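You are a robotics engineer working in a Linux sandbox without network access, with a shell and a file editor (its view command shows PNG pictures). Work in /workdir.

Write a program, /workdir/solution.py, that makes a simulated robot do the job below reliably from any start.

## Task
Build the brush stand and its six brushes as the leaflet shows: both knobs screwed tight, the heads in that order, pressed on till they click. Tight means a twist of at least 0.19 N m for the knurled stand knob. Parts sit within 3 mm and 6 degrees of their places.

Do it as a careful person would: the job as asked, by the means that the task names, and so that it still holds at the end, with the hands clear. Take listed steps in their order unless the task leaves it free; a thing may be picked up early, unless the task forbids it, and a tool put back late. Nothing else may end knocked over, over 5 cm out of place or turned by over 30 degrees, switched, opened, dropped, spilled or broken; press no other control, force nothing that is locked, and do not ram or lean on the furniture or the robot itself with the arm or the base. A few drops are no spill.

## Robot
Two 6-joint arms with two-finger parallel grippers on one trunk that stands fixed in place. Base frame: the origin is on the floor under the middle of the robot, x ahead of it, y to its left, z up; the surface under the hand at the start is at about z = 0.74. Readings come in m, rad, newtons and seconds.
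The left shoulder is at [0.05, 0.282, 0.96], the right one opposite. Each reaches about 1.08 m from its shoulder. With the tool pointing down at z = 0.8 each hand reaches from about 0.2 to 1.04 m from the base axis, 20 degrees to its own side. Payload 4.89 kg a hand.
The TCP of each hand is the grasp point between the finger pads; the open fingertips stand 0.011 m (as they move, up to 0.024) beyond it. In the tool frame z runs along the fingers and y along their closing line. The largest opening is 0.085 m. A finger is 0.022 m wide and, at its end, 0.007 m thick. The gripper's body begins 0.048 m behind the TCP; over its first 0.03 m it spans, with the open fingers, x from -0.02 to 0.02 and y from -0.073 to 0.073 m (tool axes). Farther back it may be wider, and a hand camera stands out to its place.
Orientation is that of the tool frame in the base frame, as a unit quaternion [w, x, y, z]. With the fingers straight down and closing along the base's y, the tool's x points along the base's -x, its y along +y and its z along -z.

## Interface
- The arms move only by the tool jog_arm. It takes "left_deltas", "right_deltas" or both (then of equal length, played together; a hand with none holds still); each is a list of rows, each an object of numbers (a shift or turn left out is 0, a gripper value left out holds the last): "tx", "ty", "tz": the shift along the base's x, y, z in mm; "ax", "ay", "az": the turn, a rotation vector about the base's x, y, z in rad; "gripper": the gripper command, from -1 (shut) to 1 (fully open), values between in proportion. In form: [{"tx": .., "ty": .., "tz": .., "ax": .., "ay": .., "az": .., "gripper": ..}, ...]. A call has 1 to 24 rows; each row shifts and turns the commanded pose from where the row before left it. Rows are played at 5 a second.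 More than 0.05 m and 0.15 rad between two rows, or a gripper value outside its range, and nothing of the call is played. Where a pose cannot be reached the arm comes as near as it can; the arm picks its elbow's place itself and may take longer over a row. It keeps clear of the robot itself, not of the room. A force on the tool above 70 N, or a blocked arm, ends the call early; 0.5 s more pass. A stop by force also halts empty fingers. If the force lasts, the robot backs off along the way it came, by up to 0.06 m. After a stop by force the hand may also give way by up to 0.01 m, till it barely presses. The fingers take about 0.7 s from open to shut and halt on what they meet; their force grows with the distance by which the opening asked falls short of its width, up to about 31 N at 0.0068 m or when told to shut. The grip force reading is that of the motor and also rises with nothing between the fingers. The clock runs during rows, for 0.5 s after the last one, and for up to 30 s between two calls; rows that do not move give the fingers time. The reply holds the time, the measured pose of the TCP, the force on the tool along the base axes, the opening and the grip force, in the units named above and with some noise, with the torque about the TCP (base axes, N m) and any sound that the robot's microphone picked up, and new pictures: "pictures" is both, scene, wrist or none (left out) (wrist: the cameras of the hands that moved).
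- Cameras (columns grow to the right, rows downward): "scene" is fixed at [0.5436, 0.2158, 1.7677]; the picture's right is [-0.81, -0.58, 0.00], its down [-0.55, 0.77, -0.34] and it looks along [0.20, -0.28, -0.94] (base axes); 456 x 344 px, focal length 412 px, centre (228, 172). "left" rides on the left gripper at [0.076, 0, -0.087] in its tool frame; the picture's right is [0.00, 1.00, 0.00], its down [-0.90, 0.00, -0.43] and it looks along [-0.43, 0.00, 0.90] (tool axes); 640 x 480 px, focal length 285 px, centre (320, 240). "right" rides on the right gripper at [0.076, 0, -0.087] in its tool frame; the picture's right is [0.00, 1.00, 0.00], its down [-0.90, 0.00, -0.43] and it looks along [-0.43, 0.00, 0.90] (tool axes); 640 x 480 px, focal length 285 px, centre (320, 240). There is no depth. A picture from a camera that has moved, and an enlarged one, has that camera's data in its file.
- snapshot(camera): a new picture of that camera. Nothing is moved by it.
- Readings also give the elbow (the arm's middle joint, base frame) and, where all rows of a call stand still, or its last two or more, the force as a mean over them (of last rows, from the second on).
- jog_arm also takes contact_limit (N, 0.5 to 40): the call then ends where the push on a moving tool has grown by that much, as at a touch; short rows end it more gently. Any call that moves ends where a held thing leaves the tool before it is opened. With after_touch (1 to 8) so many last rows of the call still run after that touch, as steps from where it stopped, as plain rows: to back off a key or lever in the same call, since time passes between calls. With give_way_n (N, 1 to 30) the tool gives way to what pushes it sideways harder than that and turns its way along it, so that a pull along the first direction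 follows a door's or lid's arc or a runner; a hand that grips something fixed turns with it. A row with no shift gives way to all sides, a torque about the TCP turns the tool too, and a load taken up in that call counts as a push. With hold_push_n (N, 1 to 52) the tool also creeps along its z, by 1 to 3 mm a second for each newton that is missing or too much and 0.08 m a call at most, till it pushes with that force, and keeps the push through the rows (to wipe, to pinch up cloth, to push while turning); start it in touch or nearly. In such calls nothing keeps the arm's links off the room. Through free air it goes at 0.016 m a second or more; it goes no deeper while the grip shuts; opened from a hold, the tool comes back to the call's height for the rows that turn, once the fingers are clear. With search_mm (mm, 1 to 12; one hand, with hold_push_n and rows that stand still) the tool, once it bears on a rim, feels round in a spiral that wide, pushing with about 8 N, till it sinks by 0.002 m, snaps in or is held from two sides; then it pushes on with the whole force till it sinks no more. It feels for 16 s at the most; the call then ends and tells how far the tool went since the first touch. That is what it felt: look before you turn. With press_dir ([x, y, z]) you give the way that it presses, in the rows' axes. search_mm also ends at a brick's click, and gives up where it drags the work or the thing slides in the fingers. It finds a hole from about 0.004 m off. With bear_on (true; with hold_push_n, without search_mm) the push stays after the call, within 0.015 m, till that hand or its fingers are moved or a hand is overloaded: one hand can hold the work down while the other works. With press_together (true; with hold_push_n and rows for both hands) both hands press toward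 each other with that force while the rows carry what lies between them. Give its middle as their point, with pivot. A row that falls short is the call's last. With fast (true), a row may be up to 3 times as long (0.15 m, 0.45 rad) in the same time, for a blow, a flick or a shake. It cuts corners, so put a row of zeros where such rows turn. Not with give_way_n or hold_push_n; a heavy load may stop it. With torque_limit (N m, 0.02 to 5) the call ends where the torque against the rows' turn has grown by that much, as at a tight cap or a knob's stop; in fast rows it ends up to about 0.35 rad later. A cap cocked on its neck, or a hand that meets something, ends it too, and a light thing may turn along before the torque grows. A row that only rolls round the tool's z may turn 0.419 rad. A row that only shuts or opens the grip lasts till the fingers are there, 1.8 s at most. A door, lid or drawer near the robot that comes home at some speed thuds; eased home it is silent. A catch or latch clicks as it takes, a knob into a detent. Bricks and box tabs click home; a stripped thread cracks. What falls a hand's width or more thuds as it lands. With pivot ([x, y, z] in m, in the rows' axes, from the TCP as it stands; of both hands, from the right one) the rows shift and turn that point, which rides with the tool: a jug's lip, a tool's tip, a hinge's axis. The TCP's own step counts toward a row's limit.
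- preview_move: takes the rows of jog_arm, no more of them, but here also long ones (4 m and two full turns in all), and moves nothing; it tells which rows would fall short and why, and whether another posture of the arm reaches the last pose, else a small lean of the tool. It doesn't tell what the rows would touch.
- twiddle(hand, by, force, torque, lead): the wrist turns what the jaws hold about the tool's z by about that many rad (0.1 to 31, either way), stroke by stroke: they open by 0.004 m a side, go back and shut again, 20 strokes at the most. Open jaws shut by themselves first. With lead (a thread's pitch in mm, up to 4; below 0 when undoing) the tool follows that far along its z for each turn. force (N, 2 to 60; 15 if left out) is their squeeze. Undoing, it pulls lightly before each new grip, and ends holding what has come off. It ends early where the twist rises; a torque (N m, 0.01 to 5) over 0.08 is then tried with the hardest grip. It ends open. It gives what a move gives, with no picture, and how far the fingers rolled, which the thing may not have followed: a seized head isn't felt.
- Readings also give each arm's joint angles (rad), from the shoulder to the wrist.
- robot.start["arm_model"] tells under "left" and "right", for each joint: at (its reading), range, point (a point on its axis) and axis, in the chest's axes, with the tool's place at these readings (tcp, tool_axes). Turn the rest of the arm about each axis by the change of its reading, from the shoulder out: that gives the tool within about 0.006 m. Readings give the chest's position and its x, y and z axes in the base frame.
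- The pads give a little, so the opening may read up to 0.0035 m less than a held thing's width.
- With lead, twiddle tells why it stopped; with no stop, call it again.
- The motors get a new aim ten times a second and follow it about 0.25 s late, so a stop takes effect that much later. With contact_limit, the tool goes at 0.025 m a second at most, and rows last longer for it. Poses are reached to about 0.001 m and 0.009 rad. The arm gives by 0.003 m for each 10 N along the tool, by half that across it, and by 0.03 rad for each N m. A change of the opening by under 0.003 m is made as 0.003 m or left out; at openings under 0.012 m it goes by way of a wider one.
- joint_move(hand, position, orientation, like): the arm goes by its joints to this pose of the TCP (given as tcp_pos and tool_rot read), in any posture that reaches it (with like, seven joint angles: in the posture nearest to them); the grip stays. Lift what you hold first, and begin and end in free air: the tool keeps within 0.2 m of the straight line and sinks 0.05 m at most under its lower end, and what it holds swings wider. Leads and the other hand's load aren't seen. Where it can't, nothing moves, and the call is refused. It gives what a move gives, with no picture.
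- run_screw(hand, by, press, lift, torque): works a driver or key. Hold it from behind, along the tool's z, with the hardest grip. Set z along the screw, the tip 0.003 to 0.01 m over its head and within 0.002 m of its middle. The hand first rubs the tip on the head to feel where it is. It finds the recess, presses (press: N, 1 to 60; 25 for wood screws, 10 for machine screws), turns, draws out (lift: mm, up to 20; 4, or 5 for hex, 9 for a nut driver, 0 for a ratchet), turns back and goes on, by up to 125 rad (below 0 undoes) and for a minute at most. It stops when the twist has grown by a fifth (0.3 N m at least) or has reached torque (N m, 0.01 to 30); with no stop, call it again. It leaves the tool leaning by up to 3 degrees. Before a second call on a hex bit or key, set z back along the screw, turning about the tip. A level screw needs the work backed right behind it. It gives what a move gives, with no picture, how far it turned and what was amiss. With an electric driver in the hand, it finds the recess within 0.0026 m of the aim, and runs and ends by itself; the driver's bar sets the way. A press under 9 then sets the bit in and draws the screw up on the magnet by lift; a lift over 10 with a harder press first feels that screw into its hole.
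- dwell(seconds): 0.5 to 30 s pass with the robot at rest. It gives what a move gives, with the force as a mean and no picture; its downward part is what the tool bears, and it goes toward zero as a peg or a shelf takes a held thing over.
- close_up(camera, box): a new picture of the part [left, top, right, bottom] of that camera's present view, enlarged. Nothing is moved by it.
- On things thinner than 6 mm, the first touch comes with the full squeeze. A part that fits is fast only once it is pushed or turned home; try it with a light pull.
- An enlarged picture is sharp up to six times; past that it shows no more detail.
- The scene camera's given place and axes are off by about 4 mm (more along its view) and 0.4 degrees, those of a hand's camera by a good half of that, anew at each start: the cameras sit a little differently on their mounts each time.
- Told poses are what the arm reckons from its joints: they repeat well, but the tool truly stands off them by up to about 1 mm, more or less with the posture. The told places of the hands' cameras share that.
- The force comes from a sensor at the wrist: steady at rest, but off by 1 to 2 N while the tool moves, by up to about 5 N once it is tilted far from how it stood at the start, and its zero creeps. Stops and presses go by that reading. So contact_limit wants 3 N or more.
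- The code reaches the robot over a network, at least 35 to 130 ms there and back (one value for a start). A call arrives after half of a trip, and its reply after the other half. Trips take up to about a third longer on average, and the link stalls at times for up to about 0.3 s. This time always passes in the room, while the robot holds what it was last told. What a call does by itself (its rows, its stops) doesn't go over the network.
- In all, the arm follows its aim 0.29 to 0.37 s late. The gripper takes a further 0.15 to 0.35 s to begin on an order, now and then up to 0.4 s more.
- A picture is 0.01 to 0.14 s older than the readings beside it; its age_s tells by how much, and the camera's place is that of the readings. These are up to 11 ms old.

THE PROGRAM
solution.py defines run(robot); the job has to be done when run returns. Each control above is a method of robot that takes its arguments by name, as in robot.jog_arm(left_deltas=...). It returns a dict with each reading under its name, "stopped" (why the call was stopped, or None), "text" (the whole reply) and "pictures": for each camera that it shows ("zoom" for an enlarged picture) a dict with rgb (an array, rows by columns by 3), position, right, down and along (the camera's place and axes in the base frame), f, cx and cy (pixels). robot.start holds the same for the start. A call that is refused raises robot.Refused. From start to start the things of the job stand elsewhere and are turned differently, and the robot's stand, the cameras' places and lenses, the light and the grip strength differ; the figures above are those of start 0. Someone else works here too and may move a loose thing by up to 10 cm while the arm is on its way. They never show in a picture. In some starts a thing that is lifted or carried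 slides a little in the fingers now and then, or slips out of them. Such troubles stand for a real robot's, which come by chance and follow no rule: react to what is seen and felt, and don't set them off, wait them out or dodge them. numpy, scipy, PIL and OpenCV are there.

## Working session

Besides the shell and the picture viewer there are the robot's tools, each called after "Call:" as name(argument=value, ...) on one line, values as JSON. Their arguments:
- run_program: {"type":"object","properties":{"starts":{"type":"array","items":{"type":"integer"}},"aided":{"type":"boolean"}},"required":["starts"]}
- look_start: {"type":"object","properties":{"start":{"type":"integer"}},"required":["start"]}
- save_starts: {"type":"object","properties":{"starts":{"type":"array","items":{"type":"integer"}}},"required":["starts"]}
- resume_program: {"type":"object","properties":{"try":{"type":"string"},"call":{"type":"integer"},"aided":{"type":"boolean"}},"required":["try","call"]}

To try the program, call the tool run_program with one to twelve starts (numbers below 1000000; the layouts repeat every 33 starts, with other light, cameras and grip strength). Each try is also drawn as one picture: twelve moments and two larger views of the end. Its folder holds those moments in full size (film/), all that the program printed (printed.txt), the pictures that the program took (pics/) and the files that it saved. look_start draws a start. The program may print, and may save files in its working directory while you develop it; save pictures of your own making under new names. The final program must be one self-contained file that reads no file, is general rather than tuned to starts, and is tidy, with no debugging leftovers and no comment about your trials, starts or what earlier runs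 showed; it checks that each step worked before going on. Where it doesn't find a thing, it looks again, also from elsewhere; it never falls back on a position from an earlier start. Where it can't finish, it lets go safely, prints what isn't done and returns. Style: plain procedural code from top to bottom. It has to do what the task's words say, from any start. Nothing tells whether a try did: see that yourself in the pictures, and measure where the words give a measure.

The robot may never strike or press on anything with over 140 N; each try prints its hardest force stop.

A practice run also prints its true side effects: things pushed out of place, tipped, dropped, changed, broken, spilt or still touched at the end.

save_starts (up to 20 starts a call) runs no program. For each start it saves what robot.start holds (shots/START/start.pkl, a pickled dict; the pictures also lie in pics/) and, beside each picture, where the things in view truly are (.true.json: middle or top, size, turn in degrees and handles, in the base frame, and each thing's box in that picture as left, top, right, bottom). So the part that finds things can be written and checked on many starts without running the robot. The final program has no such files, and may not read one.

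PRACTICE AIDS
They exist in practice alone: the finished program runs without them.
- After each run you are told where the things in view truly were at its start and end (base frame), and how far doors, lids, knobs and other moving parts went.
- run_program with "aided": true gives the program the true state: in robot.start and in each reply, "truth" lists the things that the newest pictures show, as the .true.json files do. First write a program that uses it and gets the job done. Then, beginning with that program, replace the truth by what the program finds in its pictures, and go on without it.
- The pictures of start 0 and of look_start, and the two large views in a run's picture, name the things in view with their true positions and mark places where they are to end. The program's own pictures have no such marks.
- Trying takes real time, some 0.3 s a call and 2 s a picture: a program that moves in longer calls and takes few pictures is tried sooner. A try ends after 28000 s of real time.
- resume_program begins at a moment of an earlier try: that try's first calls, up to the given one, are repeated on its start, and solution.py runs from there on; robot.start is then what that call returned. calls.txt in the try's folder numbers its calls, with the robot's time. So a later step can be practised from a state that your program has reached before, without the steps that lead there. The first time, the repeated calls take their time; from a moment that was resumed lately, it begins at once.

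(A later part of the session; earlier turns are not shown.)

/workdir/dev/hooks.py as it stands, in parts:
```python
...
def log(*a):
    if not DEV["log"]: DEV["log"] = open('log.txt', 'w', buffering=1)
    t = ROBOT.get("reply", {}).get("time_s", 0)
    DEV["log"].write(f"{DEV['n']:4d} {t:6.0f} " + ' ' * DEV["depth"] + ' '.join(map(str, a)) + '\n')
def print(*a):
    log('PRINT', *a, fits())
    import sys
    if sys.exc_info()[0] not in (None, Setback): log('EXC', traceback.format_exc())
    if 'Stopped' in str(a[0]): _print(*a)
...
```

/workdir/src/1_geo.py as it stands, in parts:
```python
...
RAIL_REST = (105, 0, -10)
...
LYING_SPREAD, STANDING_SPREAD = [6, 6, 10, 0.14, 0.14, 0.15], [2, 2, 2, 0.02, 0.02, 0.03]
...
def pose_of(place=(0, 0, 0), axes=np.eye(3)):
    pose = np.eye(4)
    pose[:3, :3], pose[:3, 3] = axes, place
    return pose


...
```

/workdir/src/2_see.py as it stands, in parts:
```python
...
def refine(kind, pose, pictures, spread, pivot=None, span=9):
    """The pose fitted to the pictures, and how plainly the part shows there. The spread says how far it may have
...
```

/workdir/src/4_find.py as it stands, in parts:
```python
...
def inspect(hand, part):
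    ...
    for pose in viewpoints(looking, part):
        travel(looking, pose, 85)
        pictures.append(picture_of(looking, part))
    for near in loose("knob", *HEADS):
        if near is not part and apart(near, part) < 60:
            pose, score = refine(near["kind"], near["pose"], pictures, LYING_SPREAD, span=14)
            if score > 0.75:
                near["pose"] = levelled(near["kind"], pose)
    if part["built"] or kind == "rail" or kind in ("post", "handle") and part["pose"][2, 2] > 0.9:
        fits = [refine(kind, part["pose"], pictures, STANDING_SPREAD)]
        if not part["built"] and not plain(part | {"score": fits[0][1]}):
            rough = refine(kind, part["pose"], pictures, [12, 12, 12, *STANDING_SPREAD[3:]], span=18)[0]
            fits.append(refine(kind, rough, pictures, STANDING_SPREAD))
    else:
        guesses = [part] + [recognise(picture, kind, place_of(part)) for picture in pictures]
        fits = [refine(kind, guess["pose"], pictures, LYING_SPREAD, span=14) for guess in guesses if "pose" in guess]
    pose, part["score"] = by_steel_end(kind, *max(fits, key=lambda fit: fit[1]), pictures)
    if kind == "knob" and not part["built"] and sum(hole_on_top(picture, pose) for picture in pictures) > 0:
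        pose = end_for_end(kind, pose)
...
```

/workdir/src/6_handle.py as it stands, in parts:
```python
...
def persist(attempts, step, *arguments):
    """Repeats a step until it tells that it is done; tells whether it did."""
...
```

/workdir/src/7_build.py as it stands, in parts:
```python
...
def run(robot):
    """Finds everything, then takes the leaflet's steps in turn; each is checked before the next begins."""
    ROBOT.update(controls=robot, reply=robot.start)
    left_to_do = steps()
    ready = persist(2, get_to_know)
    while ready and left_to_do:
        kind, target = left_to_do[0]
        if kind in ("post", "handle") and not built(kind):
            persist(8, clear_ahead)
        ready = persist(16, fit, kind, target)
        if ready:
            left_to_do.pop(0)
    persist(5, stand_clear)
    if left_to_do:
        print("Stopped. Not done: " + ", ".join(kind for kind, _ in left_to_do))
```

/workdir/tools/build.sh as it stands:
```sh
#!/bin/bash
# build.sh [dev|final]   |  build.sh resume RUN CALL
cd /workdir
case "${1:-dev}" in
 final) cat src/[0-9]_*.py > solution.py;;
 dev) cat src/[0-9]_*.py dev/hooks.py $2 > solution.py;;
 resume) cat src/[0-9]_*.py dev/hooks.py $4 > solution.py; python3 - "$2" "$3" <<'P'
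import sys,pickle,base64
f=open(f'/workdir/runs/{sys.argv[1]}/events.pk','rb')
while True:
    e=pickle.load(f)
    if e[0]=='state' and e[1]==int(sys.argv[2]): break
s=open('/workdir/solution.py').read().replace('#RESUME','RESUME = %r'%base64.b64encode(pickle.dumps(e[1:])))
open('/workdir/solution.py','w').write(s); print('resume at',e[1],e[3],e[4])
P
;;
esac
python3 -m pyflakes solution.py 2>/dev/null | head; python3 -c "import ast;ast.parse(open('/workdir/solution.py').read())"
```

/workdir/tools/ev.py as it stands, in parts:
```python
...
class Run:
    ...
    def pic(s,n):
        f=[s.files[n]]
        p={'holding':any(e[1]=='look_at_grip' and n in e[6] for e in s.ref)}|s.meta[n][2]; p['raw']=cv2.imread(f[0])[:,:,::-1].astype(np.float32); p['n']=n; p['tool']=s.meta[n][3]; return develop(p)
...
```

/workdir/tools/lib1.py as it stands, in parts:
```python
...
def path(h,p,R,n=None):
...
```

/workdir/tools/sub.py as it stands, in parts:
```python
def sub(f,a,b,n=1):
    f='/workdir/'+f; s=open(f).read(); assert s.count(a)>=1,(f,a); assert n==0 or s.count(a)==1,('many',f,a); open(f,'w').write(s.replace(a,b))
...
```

```bash
cd /workdir; for s in 1064 1065 1069; do echo == $s; grep -E "PRINT|GAVE UP|plan_push|push |search|inspect|set_down" runs/055_start$s/log.txt | cut -c1-135 | tail -n 17; done
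```

```text
== 1064
 194    269  inspect -> right post True 0.74 [  13.  -244.1  -12.5] h-3 l70.5 
 196    273 PRINT Setback: the post seems to have moved 0.33[ 1.6 -0.4  0.6]10.5 0.32[  1.1  -0.2 -13.2]10.4 0.33[  1.1   0.9 -32. ]14.
 202    283  inspect -> right post True 0.73 [  10.9 -244.     2.1] h-3 l89.1 
 213    307   set_down -> post [-165.1  -91.6   -1.1] h-90 l90.4 for [-165.   -91.8  -11. ] h-90 l90.0 
 217    314  inspect -> right post True 1.11 [-164.1  -92.8  -12. ] h-90 l89.6 
 229    350   set_down -> post [-164.2  -11.1  -11.4] h90 l90.0 for [-165.   -12.8  -11. ] h90 l90.0 
 235    364  inspect -> left post True 1.13 [-163.4  -11.7  -11.8] h90 l90.3 
 240    376 PRINT Setback: the left hand does not hold the post 0.98[ 0.7 -0.  -0.4]0.7 0.42[ 2.1 -0.1  2.2]1.8 0.42[0.9 0.2 3.1]1.8 0.
 246    388  inspect -> left post False 0.00 [-163.4  -11.7  -11.8] h90 l90.3 
 246    388  search post [-163.5   16.3  -11.9]
 250    392  search -> ['[-141.4  -77.9  -13.9] h90 l90.6'] 
 250    392 PRINT Setback: the post was not where it had been 0.00[-2.4 -2.1  1.8]6.6 0.85[ 1.  -0.5 -1.5]1.1 0.71[ 3.  -0.7 -3.4]3.0 0
 255    404  inspect -> right post True 1.15 [-142.   -77.8  -12. ] h91 l89.9 
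 260    420   inspect -> left post True 1.13 [-141.8  -77.6  -12. ] h90 l90.0 
 271    445   set_down -> post [-185.2   25.3  -12. ] h45 l90.0 for [-184.8   25.4  -11. ] h45 l90.0 
 271    445 PRINT GAVE UP post ['[-185.2   25.3  -12. ] h45 l90.0']
 272    450 PRINT Stopped. Not done: post, rail, knob, knob, handle, handle, handle, handle, handle, handle, powder head, blusher head,
== 1065
 158    200   push post right [ -0. -50.   0.]
 165    220  inspect -> right post True 1.24 [  59.  -106.2  -12. ] h85 l90.0 
 165    220   plan_pushing -> post ('right', array([ 55.3, -13.5,   7.2]), array([  -0., -100.,    0.])) cpu7.8
 165    220   push post right [  -0. -100.    0.]
 175    258  inspect -> right post True 1.18 [  48.7 -185.7  -12. ] h69 l89.8 
 175    258   plan_pushing -> post ('right', array([ 58.6, -97.6,   7.2]), array([ -0., -25.,   0.])) 
 175    258   push post right [ -0. -25.   0.]
 184    280  inspect -> right post True 1.16 [  47. -192.  -12.] h62 l89.6 
 184    280   plan_pushing -> post ('right', array([  65.6, -104.1,    9.3]), array([ -6.5, -24.1,   0. ])) 
 184    280   push post right [ -6.5 -24.1   0. ]
 193    298  inspect -> right post True 1.21 [  45.6 -197.1  -12. ] h60 l89.8 
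 193    298   plan_pushing -> post ('right', array([  70. , -109.9,    7.2]), array([ -6.5, -24.1,   0. ])) 
 193    298   push post right [ -6.5 -24.1   0. ]
 202    318  inspect -> right post True 1.17 [  44.  -203.9  -12. ] h59 l89.8 
 214    347   set_down -> post [-184.7 -190.1  -12. ] h-45 l89.8 for [-184.8 -190.7  -11. ] h-45 l90.0 
 214    347 PRINT GAVE UP post ['[  70. -308.  -20.] h0 l0.0', '[98.4 32.1 34.2] h-95 l94.2', '[-184.7 -190.1  -12. ] h-45 l89.8']
 215    352 PRINT Stopped. Not done: post, post, rail, knob, knob, handle, handle, handle, handle, handle, handle, powder head, blusher
== 1069
 318    483 PRINT Setback: the rail was not where it had been 
 322    492  inspect -> right rail True 0.44 [ 70.6 -44.8 -14.4] yaw2.6 z[-127.4    3.3] 
 328    507 PRINT Setback: the right hand does not hold the rail 0.28[ 0.6  2.  -0. ]0.0
 334    520  inspect -> right rail True 0.57 [ 71.3 -44.7 -13.8] yaw2.0 z[-249.5    3.2] 
 339    531 PRINT Setback: the right hand does not hold the rail 0.46[-0.2  0.3 -0. ]0.1
 345    545  inspect -> right rail True 0.58 [ 70.9 -44.9 -12.9] yaw0.5 z[-314.5   -0.2] 
 350    557 PRINT Setback: the right hand does not hold the rail 0.48[ 0.2  0.1 -0. ]0.1
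 356    570  inspect -> right rail True 0.57 [ 71.1 -44.9 -13.4] yaw-0.3 z[-324.7   -1.2] 
 359    580 PRINT Setback: the rail seems to have moved 0.31[ 0.3  1.1 -0. ]0.1
 365    593  inspect -> right rail True 0.58 [ 71.2 -45.  -13.5] yaw0.3 z[-325.2   -1.3] 
 368    603 PRINT Setback: the rail seems to have moved 0.29[ 0.6  1.4 -0. ]0.1
 374    616  inspect -> right rail True 0.57 [ 71.2 -44.7 -13.2] yaw-0.1 z[-329.1   -1.2] 
 380    632 PRINT Setback: the right hand does not hold the rail 0.29[ 0.4  1.  -0. ]0.1
 387    647  inspect -> right rail True 0.57 [ 71.1 -44.8 -13.5] yaw1.4 z[-321.8    0.7] 
 392    659 PRINT Setback: the right hand does not hold the rail 0.50[ 0.1  0.2 -0. ]0.1
 392    659 PRINT GAVE UP rail ['[ 71.1 -44.8 -13.5] yaw1.4 z[-321.8    0.7]']
 396    669 PRINT Stopped. Not done: rail, knob, knob, handle, handle, handle, handle, handle, handle, powder head, blusher head, buffi
```

```bash
cd /workdir; for r in 034 040 042 044 045 047 048 049 050; do n=$(ls -d runs/${r}_* 2>/dev/null | wc -l); echo "$r n=$n forced=$(cat runs/${r}_*/log.txt | grep -c 'forced drop')" $(cat runs/${r}_*/log.txt | grep -o -E "PRINT Setback: the (left|right) hand does not hold the [a-z]+" | awk '{print $NF}' | sort | uniq -c); done; cat runs/0{42,44,45,49,50}_*/log.txt | grep -E "STOP" | cut -c13-100 | sed 's/[0-9.-]\+/N/g; s/^ *//' | sort | uniq -c | sort -rn | head
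```

```text
034 n=12 forced=0 1 buffing 1 highlighter
040 n=8 forced=0 1 knob
042 n=12 forced=0 1 knob
044 n=8 forced=0 1 blending
045 n=12 forced=0 1 knob
047 n=12 forced=0 1 concealer
048 n=1 forced=0
049 n=8 forced=27
050 n=12 forced=0
    202 STOP twiddle None | time_s: N
     96 STOP twiddle the twist at the wrist rose to the torque asked for | time_s: N
      5 STOP jog_arm stopped in row N (right hand): the held thing left the tool; the commande
      4 STOP twiddle it turns too hard, or the strokes slip, at about N N m | time_s: N
      4 STOP jog_arm stopped in row N (right hand): the held thing left the tool; the commanded
      4 STOP jog_arm stopped in row N (left hand): the held thing left the tool; the commanded 
      3 STOP jog_arm stopped in row N (left hand): the held thing left the tool; the commanded
      2 STOP jog_arm stopped in row N (right hand): the arm was blocked (forearm on something
      1 STOP stopped in row N (right hand): the held thing left the tool; the commanded pose 
      1 STOP jog_arm stopped in row N (left hand): the held thing left the tool; the commande
```

```bash
cd /workdir; sed -n '/forced drop rail/,$p' runs/055_start1069/log.txt | cut -c1-200 | head -32
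```

```text
 292    445  PRINT forced drop rail travel 6 [20. -0. 86.]
 293    446 PRINT Setback: dropped 
 293    446 recover 
 298    457  inspect -> right rail False 0.09 [20.5 -0.1 86.1] yaw-1.8 z[7.1 3. ] 
 298    457  search rail [20.5 -0.1 90.1]
 318    483  search -> ['[ 70.8 -42.8 -16.2] yaw2.2 z[-48.4  -0.5]'] cpu9.0
 318    483 PRINT Setback: the rail was not where it had been 
 318    483 recover 
 318    483 fit rail y0 ======
 318    483  plan_fitting -> ['left', 'right'] None 
 322    492  inspect -> right rail True 0.44 [ 70.6 -44.8 -14.4] yaw2.6 z[-127.4    3.3] 
 322    492  plan_fitting -> ['right'] None 
 322    492  plan_fitting -> ['left'] None 
 322    492  get_at rail
 322    492   plan_shifting -> rail ['left', 'right'] right cost3.0 tcp[  0.  172.5  23.6] tilt40 held36.0 w50 
 322    492   plan_shifting -> rail ['right'] right cost3.0 tcp[  0.  172.5  23.6] tilt40 held36.0 w50 
 328    507 PRINT Setback: the right hand does not hold the rail 0.28[ 0.6  2.  -0. ]0.0
 328    507 recover 
 330    512 fit rail y0 ======
 330    512  plan_fitting -> ['left', 'right'] None 
 334    520  inspect -> right rail True 0.57 [ 71.3 -44.7 -13.8] yaw2.0 z[-249.5    3.2] 
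 334    520  plan_fitting -> ['right'] None 
 334    520  plan_fitting -> ['left'] None 
 334    520  get_at rail
 334    520   plan_shifting -> rail ['left', 'right'] right cost3.8 tcp[  0.  166.8  27.2] tilt25 held36.0 w50 
 334    520   plan_shifting -> rail ['right'] right cost3.8 tcp[  0.  166.8  27.2] tilt25 held36.0 w50 
 339    531 PRINT Setback: the right hand does not hold the rail 0.46[-0.2  0.3 -0. ]0.1
 339    531 recover 
 341    536 fit rail y0 ======
 341    536  plan_fitting -> ['left', 'right'] None 
 345    545  inspect -> right rail True 0.58 [ 70.9 -44.9 -12.9] yaw0.5 z[-314.5   -0.2] 
 345    545  plan_fitting -> ['right'] None 
```

```bash
cd /workdir; python3 - <<'P'
exec(open('/workdir/tools/ev.py').read().split("if __name__")[0])
import glob,os
for run in ['055_start1069','055_start1066','055_start1070','054_start1061','050_start1024','050_start1048','050_start1051']:
    r=Run(run)
    E=[e for e in r.ref if e[1]=='inspect' and e[2]=='rail']
    for e in E[:3] if run!='055_start1069' else E[:1]+E[3:6]:
        pics=[r.pic(n) for n in e[6]]
        out=[]
        for k in (0,-44,44,-88,88):
            p,s=refine('rail',e[3]@pose_of(k*Y),pics,STANDING_SPREAD)
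            out.append(f"{p[1,3]:.0f}:{s:.2f}")
        print(run,e[6],e[3][:3,3].round(),out)
P
```

```text
055_start1069 [274, 276] [105.   0. -10.] ['0:0.60', '-44:0.50', '44:0.53', '-88:0.45', '88:0.48']
055_start1069 [296, 298] [34. 11. 51.] ['8:0.09', '-36:0.08', '52:0.09', '-78:0.07', '96:0.09']
055_start1069 [320, 322] [ 71. -43. -16.] ['-45:0.44', '-1:0.54', '-89:0.39', '43:0.44', '-132:0.34']
055_start1069 [332, 334] [ 71. -45. -14.] ['-45:0.57', '-1:0.63', '-89:0.57', '44:0.47', '-133:0.55']
055_start1066 [352, 354] [105.   0. -10.] ['-0:0.62', '-44:0.43', '44:0.57', '-88:0.34', '88:0.58']
055_start1066 [371, 373] [104.   0.  34.] ['1:0.00', '-43:0.00', '44:0.02', '-87:0.00', '89:0.00']
055_start1066 [371, 373] [104.   0.  34.] ['1:0.00', '-43:0.00', '44:0.02', '-87:0.00', '89:0.00']
055_start1070 [285, 287] [105.   0. -10.] ['0:0.67', '-44:0.56', '44:0.56', '-88:0.50', '88:0.50']
055_start1070 [306, 308] [42.  1. 86.] ['0:0.07', '-43:0.07', '45:0.09', '-87:0.07', '89:0.10']
055_start1070 [306, 308] [42.  1. 86.] ['0:0.07', '-43:0.07', '45:0.09', '-87:0.07', '89:0.10']
054_start1061 [229, 231] [105.   0. -10.] ['0:0.76', '-44:0.58', '44:0.67', '-88:0.45', '88:0.64']
054_start1061 [257, 259] [ 0. -0. 45.] ['-0:0.64', '-44:0.59', '44:0.53', '-88:0.58', '88:0.47']
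050_start1024 [217, 219] [105.   0. -10.] ['0:0.69', '-44:0.49', '44:0.64', '-88:0.41', '88:0.62']
050_start1024 [245, 247] [ 0.  0. 45.] ['0:0.61', '-44:0.58', '44:0.51', '-88:0.59', '88:0.43']
050_start1048 [188, 190] [105.   0. -10.] ['-0:0.67', '-44:0.54', '44:0.66', '-88:0.44', '88:0.64']
050_start1048 [228, 230] [ 1. -0. 45.] ['0:0.68', '-44:0.63', '44:0.58', '-88:0.61', '88:0.54']
050_start1051 [181, 183] [105.   0. -10.] ['0:0.60', '-44:0.52', '44:0.52', '-88:0.49', '88:0.48']
050_start1051 [214, 216] [ 1.  0. 45.] ['0:0.60', '-44:0.57', '44:0.48', '-88:0.58', '88:0.39']
```

```bash
cd /workdir; python3 - <<'P'
exec(open('/workdir/tools/ev.py').read().split("if __name__")[0])
import glob,os
for run in ['055_start1069','054_start1061']+[os.path.basename(d) for d in sorted(glob.glob('runs/05[345]_*')) if 'forced drop rail' in open(d+'/log.txt').read()]:
    r=Run(run)
    E=[e for e in r.ref if e[1]=='inspect' and e[2]=='rail' and e[5]>0.3 and np.linalg.norm(e[3][:3,3]-RAIL_REST)>3]
    for e in E[:1]:
        pics=[r.pic(n) for n in e[6]]
        out=[]
        for k in (0,-44,44,-88,88):
            p,s=refine('rail',e[3]@pose_of(k*Y),pics,[3,3,3,0.02,0.14,0.03])
            out.append(f"{p[:3,3].round()} {np.degrees(p[0,2]):.0f} {s:.2f}" if k in (0,44) else f"{s:.2f}")
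        print(run,e[4][:3,3].round(),f"{e[5]:.2f}",out)
P
```

```text
055_start1069 [ 71. -45. -14.] 0.44 ['[ 72. -45. -14.] -20 0.44', '0.53', '[ 71. -89. -14.] -16 0.39', '0.45', '0.34']
054_start1061 [ 0. -0. 45.] 0.64 ['[ 0. -0. 45.] 0 0.64', '0.48', '[ 2. 43. 41.] -16 0.42', '0.49', '0.42']
053_start1056 [104.   0. -10.] 0.63 ['[104.   0. -10.] 0 0.63', '0.47', '[104.  44. -10.] -0 0.51', '0.41', '0.43']
053_start1057 [106.   0.  -9.] 0.62 ['[106.   0.  -9.] 2 0.62', '0.47', '[106.  44.  -9.] 2 0.53', '0.39', '0.50']
053_start1058 [105.   0. -10.] 0.64 ['[105.   0. -10.] 2 0.64', '0.50', '[105.  44. -10.] 2 0.50', '0.39', '0.44']
053_start1061 [103.   0. -10.] 0.64 ['[103.   0. -10.] 1 0.64', '0.48', '[102.  44. -10.] 1 0.51', '0.37', '0.45']
053_start1062 [103.  -0. -10.] 0.70 ['[103.  -0. -10.] 1 0.70', '0.62', '[104.  44. -10.] 1 0.57', '0.57', '0.50']
053_start1063 [104.   0. -10.] 0.63 ['[104.   0. -10.] 3 0.64', '0.46', '[103.  44.  -9.] 3 0.54', '0.40', '0.50']
054_start1057 [104.   1. -10.] 0.77 ['[104.   1. -10.] 1 0.77', '0.55', '[104.  45. -10.] 0 0.68', '0.44', '0.64']
054_start1059 [106.   0. -10.] 0.49 ['[106.   0. -10.] 2 0.48', '0.35', '[107.  44. -11.] 0 0.41', '0.29', '0.41']
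055_start1056 [105.  -0. -10.] 0.60 ['[105.  -0. -10.] 1 0.60', '0.50', '[105.  44. -10.] 1 0.53', '0.44', '0.52']
055_start1066 [103.   0. -11.] 0.61 ['[103.   0. -10.] 4 0.62', '0.44', '[103.  44. -11.] 4 0.51', '0.39', '0.48']
055_start1067 [105.  -0. -10.] 0.56 ['[105.  -0. -10.] 2 0.56', '0.43', '[111.  43. -20.] -3 0.38', '0.40', '0.31']
055_start1068 [ 59.   1. -20.] 0.66 ['[ 59.   1. -20.] 1 0.66', '0.47', '[ 59.  45. -20.] 1 0.55', '0.41', '0.52']
055_start1069 [ 71. -45. -14.] 0.44 ['[ 72. -45. -14.] -20 0.44', '0.53', '[ 71. -89. -14.] -16 0.39', '0.45', '0.34']
055_start1070 [ 56.  -1. -20.] 0.83 ['[ 56.  -1. -20.] 1 0.83', '0.67', '[ 56.  43. -20.] 1 0.59', '0.65', '0.48']
```

```bash
cd /workdir; python3 - <<'P'
exec(open('tools/sub.py').read())
sub('src/4_find.py','''    if part["built"] or kind == "rail" or kind in ("post", "handle") and part["pose"][2, 2] > 0.9:
        fits = [refine(kind, part["pose"], pictures, STANDING_SPREAD)]
''','''    if kind == "rail" and not part["built"] and np.linalg.norm(part["pose"][:3, 3] - RAIL_REST) > 3:
        # A fallen rail may be tilted, and may have been noted a hole or two too far along.
        guesses = [part["pose"] @ pose_of(44 * holes * Y) for holes in range(-2, 3)]
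        fits = [refine(kind, guess, pictures, [3, 3, 3, 0.02, 0.14, 0.03]) for guess in guesses]
    elif part["built"] or kind == "rail" or kind in ("post", "handle") and part["pose"][2, 2] > 0.9:
        fits = [refine(kind, part["pose"], pictures, STANDING_SPREAD)]
''')
sub('src/7_build.py','ready = persist(16, fit, kind, target)','ready = persist(22, fit, kind, target)')
P
cat src/3_move.py; rm -rf dev/src_055; cp -r src dev/src_055
```

```text
# ---------------------------------------------------------------- Moving

ROBOT = {"clicked": False, "upset": False, "vain searches": 0}
STAND = {hand: np.eye(4) for hand in SIDE}
MOUNT = {hand: np.eye(4) for hand in SIDE}
WHITE = {hand: np.full(3, 180, np.float32) for hand in SIDE}
EYES = {hand: hand for hand in SIDE}
PARTS = []
HELD = {}


class Setback(Exception):
    """A step went wrong in a way that a new attempt may get round."""


def call(control, **arguments):
    """Calls one of the robot's controls, keeps its readings and listens for a head's click."""
    try:
        reply = getattr(ROBOT["controls"], control)(**arguments)
    except ROBOT["controls"].Refused as refusal:
        raise Setback(f"{control} was refused: {refusal}")
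    if "left_tcp_pos" in reply:
        ROBOT["reply"] = reply
        ROBOT["clicked"] |= "snap" in reply["text"]
    return reply


def tool(hand):
    w, x, y, z = ROBOT["reply"][hand + "_tool_rot"]
    told = pose_of(1000 * np.array(ROBOT["reply"][hand + "_tcp_pos"]), Rotation.from_quat([x, y, z, w]).as_matrix())
    return inverse(STAND[hand]) @ told


def opening(hand):
    return 1000 * ROBOT["reply"][hand + "_opening"]


def downward_push(hand):
    return ROBOT["reply"][hand + "_wrist_force"][2]


def other(hand):
    return "left" if hand == "right" else "right"


def home(hand):
    return inverse(STAND[hand]) @ pose_of(np.multiply(PARKED, (1, SIDE[hand], 1)), np.diag([-1, 1, -1]))


def posture(hand, pose):
    """For a tool pose: the reach to spare, the wrist's roll, and the places of the three wrist joints."""
    base = moved(inverse(STAND[hand]), np.multiply(ARM_BASE, (1, SIDE[hand], 1)))
    along = pose[:3, 2]
    wrist = pose[:3, 3] - TOOL * along
    out = wrist - base
    bearing = np.arctan2(out[1], out[0]) + SIDE[hand] * np.arcsin(min(ARM_OFFSET / np.hypot(*out[:2]), 1))
    across = np.array([-np.sin(bearing), np.cos(bearing), 0])
    back = unit(np.cross(across, along))
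    forearm_end = wrist + WRIST * back + SIDE[hand] * ARM_OFFSET * across
    roll = np.arctan2(np.cross(back, pose[:3, 0]) @ along, back @ pose[:3, 0])
    spare = UPPER_ARM + FOREARM - np.linalg.norm(forearm_end - base)
    return spare, roll, np.array([wrist, wrist + WRIST * back, forearm_end])


def reach(hand, pose):
    """The reach to spare at a pose; below zero where the arm cannot take it, or the other, parked, is in its way."""
    spare, roll, joints = posture(hand, pose)
    gaps = np.vstack([joints, pose[:3, 3]]) - home(other(hand))[:3, 3]
    gaps[:, 2] = np.minimum(gaps[:, 2], 0)
    return min(spare, 100 * (MOST_ROLL - abs(roll)), 380 - spare, np.linalg.norm(gaps, axis=1).min() - 200)


def drawn_in(hand, pose):
    """The pose, drawn toward the arm's base if it is out of reach."""
    inward = unit((moved(inverse(STAND[hand]), np.multiply(ARM_BASE, (1, SIDE[hand], 1))) - pose[:3, 3]) * (1, 1, 0))
    while posture(hand, pose)[0] < 4:
        pose = shifted(pose, 2 * inward)
    return pose


def course(hand, start, goal):
    """Poses, a row apart, along a straight way on which the wrist's roll stays within its range."""
    rolls = posture(hand, start)[1], posture(hand, goal)[1]
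    distance = np.linalg.norm(goal[:3, 3] - start[:3, 3])
    swing = np.arccos(np.clip(start[:3, 2] @ goal[:3, 2], -1, 1))
    stride = LOADED_STRIDE if hand in HELD else STRIDE
    count = int(max(distance / stride, (np.hypot(swing, rolls[1] - rolls[0]) + distance / 900) / 0.13)) + 1
    poses = []
    for share in np.arange(1, count) / count:
        along = unit(start[:3, 2] * (1 - share) + goal[:3, 2] * share)
        side = unit(np.cross(along, start[:3, 0]))
        axes = np.column_stack([np.cross(side, along), side, along])
        pose = pose_of(start[:3, 3] * (1 - share) + goal[:3, 3] * share, axes)
        roll = rolls[0] * (1 - share) + rolls[1] * share - posture(hand, pose)[1]
        poses.append(drawn_in(hand, pose @ motion([0, 0, 0, 0, 0, roll])))
    return poses + [goal]


def row(hand, shift=(0, 0, 0), rotation=(0, 0, 0)):
    numbers = [*STAND[hand][:3, :3] @ shift, *STAND[hand][:3, :3] @ rotation]
    return dict(zip(("tx", "ty", "tz", "ax", "ay", "az"), map(float, numbers)))


def jaws(width):
    return {"gripper": float(np.clip(width / 42.5 - 1, -1, 1))}


def play(hand, rows, **options):
    for first in range(0, len(rows), 24):
        reply = call("jog_arm", **{hand + "_deltas": rows[first:first + 24]}, **options)
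        if reply["stopped"]:
            break
    return reply


def rows_through(hand, poses):
    """The rows, none of them too long, that lead from where the tool is through the poses."""
    rows = []
    for start, goal in zip([tool(hand)] + poses, poses):
        shift = goal[:3, 3] - start[:3, 3]
        rotation = Rotation.from_matrix(goal[:3, :3] @ start[:3, :3].T).as_rotvec()
        count = int(max(np.linalg.norm(shift) / 49, np.linalg.norm(rotation) / 0.148)) + 1
        rows += [row(hand, shift / count, rotation / count) for _ in range(count)]
    return rows


def missing(hand, pose):
    return np.linalg.norm(pose[:3, 3] - tool(hand)[:3, 3])


def follow(hand, poses, width=None):
    """Moves through the poses in free air, opening to a width on the way, and comes to rest. An arm that has given
    way to a force starts from elsewhere than it reads, so what is missing at the end is gently made up."""
    rows = rows_through(hand, poses)
    if width is not None:
        rows[len(rows) // 2] |= jaws(width)
    stopped = play(hand, rows + [row(hand)] * 2)["stopped"]
    if stopped:
        raise Setback(f"the {hand} hand was stopped: {stopped}")
    if missing(hand, poses[-1]) > 2.5:
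        call("dwell", seconds=0.7)
    if missing(hand, poses[-1]) > 2.5:
        play(hand, rows_through(hand, poses[-1:]), contact_limit=8)
    if missing(hand, poses[-1]) > 9:
        raise Setback(f"the {hand} hand did not get where it was sent")


def slide(hand, shift):
    play(hand, [row(hand, shift)])


def feel(hand, shift, force=5, step=4):
    """Moves until the push on the tool has grown by that force, and tells whether it did."""
    count = int(np.linalg.norm(shift) / step) + 1
    return bool(play(hand, [row(hand, np.divide(shift, count))] * count, contact_limit=force)["stopped"])


def press(hand, force):
    play(hand, [row(hand)] * 4, hold_push_n=force, press_dir=[0, 0, -1])


def set_jaws(hand, width):
    play(hand, [jaws(width)])


# ---------------------------------------------------------------- Keeping clear

@functools.cache
def beads(kind):
    """A part as a string of balls: their middles and radii."""
    if kind == "rail":
        return np.linspace((0, -160, -10), (0, 160, -10), 28), np.full(28, 18.5)
    corners = SHAPES[kind]["corners"]
    heights, rings = np.unique(corners[:, 2], return_inverse=True)
    radii = np.zeros(len(heights))
    np.maximum.at(radii, rings, np.hypot(corners[:, 0], corners[:, 1]))
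    stops = np.linspace(0, heights[-1], int(heights[-1] / 5) + 1)
    return stops[:, None] * Z, np.interp(stops, heights, radii)


def obstacles(parts):
    """The fixtures, the leaning leaflet and the parts, each as boxes that stand on the table."""
    boxes = FIXTURES + [(0, 0, 2000, 2000, 0, TABLE)]
    foot = max([LEAFLET_FOOT] + [moved(part["pose"], SHAPES[part["kind"]]["corners"])[:, 0].max() for part in PARTS
                                 if part["pose"][0, 3] > 100 and abs(part["pose"][1, 3]) < LEAFLET_HALF_WIDTH + 40])
    slope = [0, 5, 10, 20, 30, 45, 60, 80, 100, 130, 160, 200]
    for near, far in zip(slope, slope[1:]):
        boxes.append((foot + 200 + near, 0, 200, LEAFLET_HALF_WIDTH, 0, TABLE + 1.2 * far))
    for part in parts:
        middles, radii = beads(part["kind"])
        middles = moved(part["pose"], middles)
        tops = middles[:, 2] + radii * (1 if part["kind"] == "rail" else np.hypot(*part["pose"][:2, 2]))
        boxes += [(*middle[:2], 0, 0, radius, top) for middle, radius, top in zip(middles, radii, tops)]
    return np.array(boxes, float)


def distances(points, boxes):
    """Level distances from each point to each box."""
    gaps = np.maximum(abs(points[:, None, :2] - boxes[:, :2]) - boxes[:, 2:4], 0)
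    return np.hypot(gaps[..., 0], gaps[..., 1]) - boxes[:, 4]


def headroom(points, boxes, margin):
    """How far the points may sink before one meets a box that is within the margin to its side."""
    points = points[points[:, 2] <= max(boxes[:, 5].max() + 40, points[:, 2].min())]
    low, high = points.min(axis=0), points.max(axis=0)
    extent = (high - low)[:2] / 2 + boxes[:, 2:4] + boxes[:, 4:5] + margin
    near = boxes[np.all(abs((low + high)[:2] / 2 - boxes[:, :2]) < extent, axis=1)]
    return np.where(distances(points, near) <= margin, points[:, 2:] - near[:, 5], 999).min()


def over(box, points):
    return np.all(distances(np.atleast_2d(points), np.array([box])) <= 0)


def ground(point):
    return next((box[5] for box in (BASE_BOX, MAT_BOX) if over(box, point)), TABLE)


@functools.cache
def hand_points(width):
    """Points on the hand's skin, in tool axes; all but the pads are given 3 mm more."""
    points = []
    for low, high in gripper_boxes(width):
        spacing, more = (5.5, 0) if high[2] > 0 else (13, 3)
        counts = np.ceil((high - low) / spacing).astype(int)
        cells = np.array([cell for cell in np.ndindex(*counts + 1) if 0 in cell or any(counts == cell)])
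        points.append(low - more + cells / counts * (high - low + 2 * more))
    return np.vstack(points)


def body_points(hand, pose, width, load=np.zeros((0, 3))):
    """Points on the hand, on its load and under the wrist's joints, at a tool pose."""
    under = posture(hand, pose)[2][:, None] + UNDER_JOINT
    return np.vstack([moved(pose, hand_points(round(width))), moved(pose, load), *under])


def travel(hand, goal, width=None, load=np.zeros((0, 3)), lowest=-999):
    """Goes up, across and down to the goal, no higher than the things on the way ask for."""
    start, boxes = tool(hand), obstacles(PARTS)
    widest = max(opening(hand), width or 0)
    level = max(lowest, min(start[2, 3], goal[2, 3]))
    for _ in range(6):
        ends = [drawn_in(hand, shifted(pose, max(level - pose[2, 3], 0) * Z)) for pose in (start, goal)]
        across = course(hand, *ends)
        between = [shifted(pose, (following - pose)[:3, 3] * share)
                   for pose, following in zip(ends[:1] + across, across) for share in (0.33, 0.67)]
        room = min(headroom(body_points(hand, pose, widest, load), boxes, 12) for pose in across[:-1] + between)
        if room > 10:
            break
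        level += 14 - room
    legs = [course(hand, start, ends[0]), across, course(hand, ends[1], goal)]
    raised = [ends[0][2, 3] > start[2, 3] + 1, True, ends[1][2, 3] > goal[2, 3] + 1]
    poses = [pose for leg, needed in zip(legs, raised) if needed for pose in leg + 2 * leg[-1:]]
    follow(hand, poses[:-3] + [goal], width)


def park(hand):
    if missing(hand, home(hand)) > 20:
        travel(hand, home(hand), 85, lowest=min(home(hand)[2, 3], tool(hand)[2, 3] + 60))


def make_room(hand):
    park(other(hand))
```

```bash
cd /workdir; tools/build.sh dev
```

```text
(no output)
```

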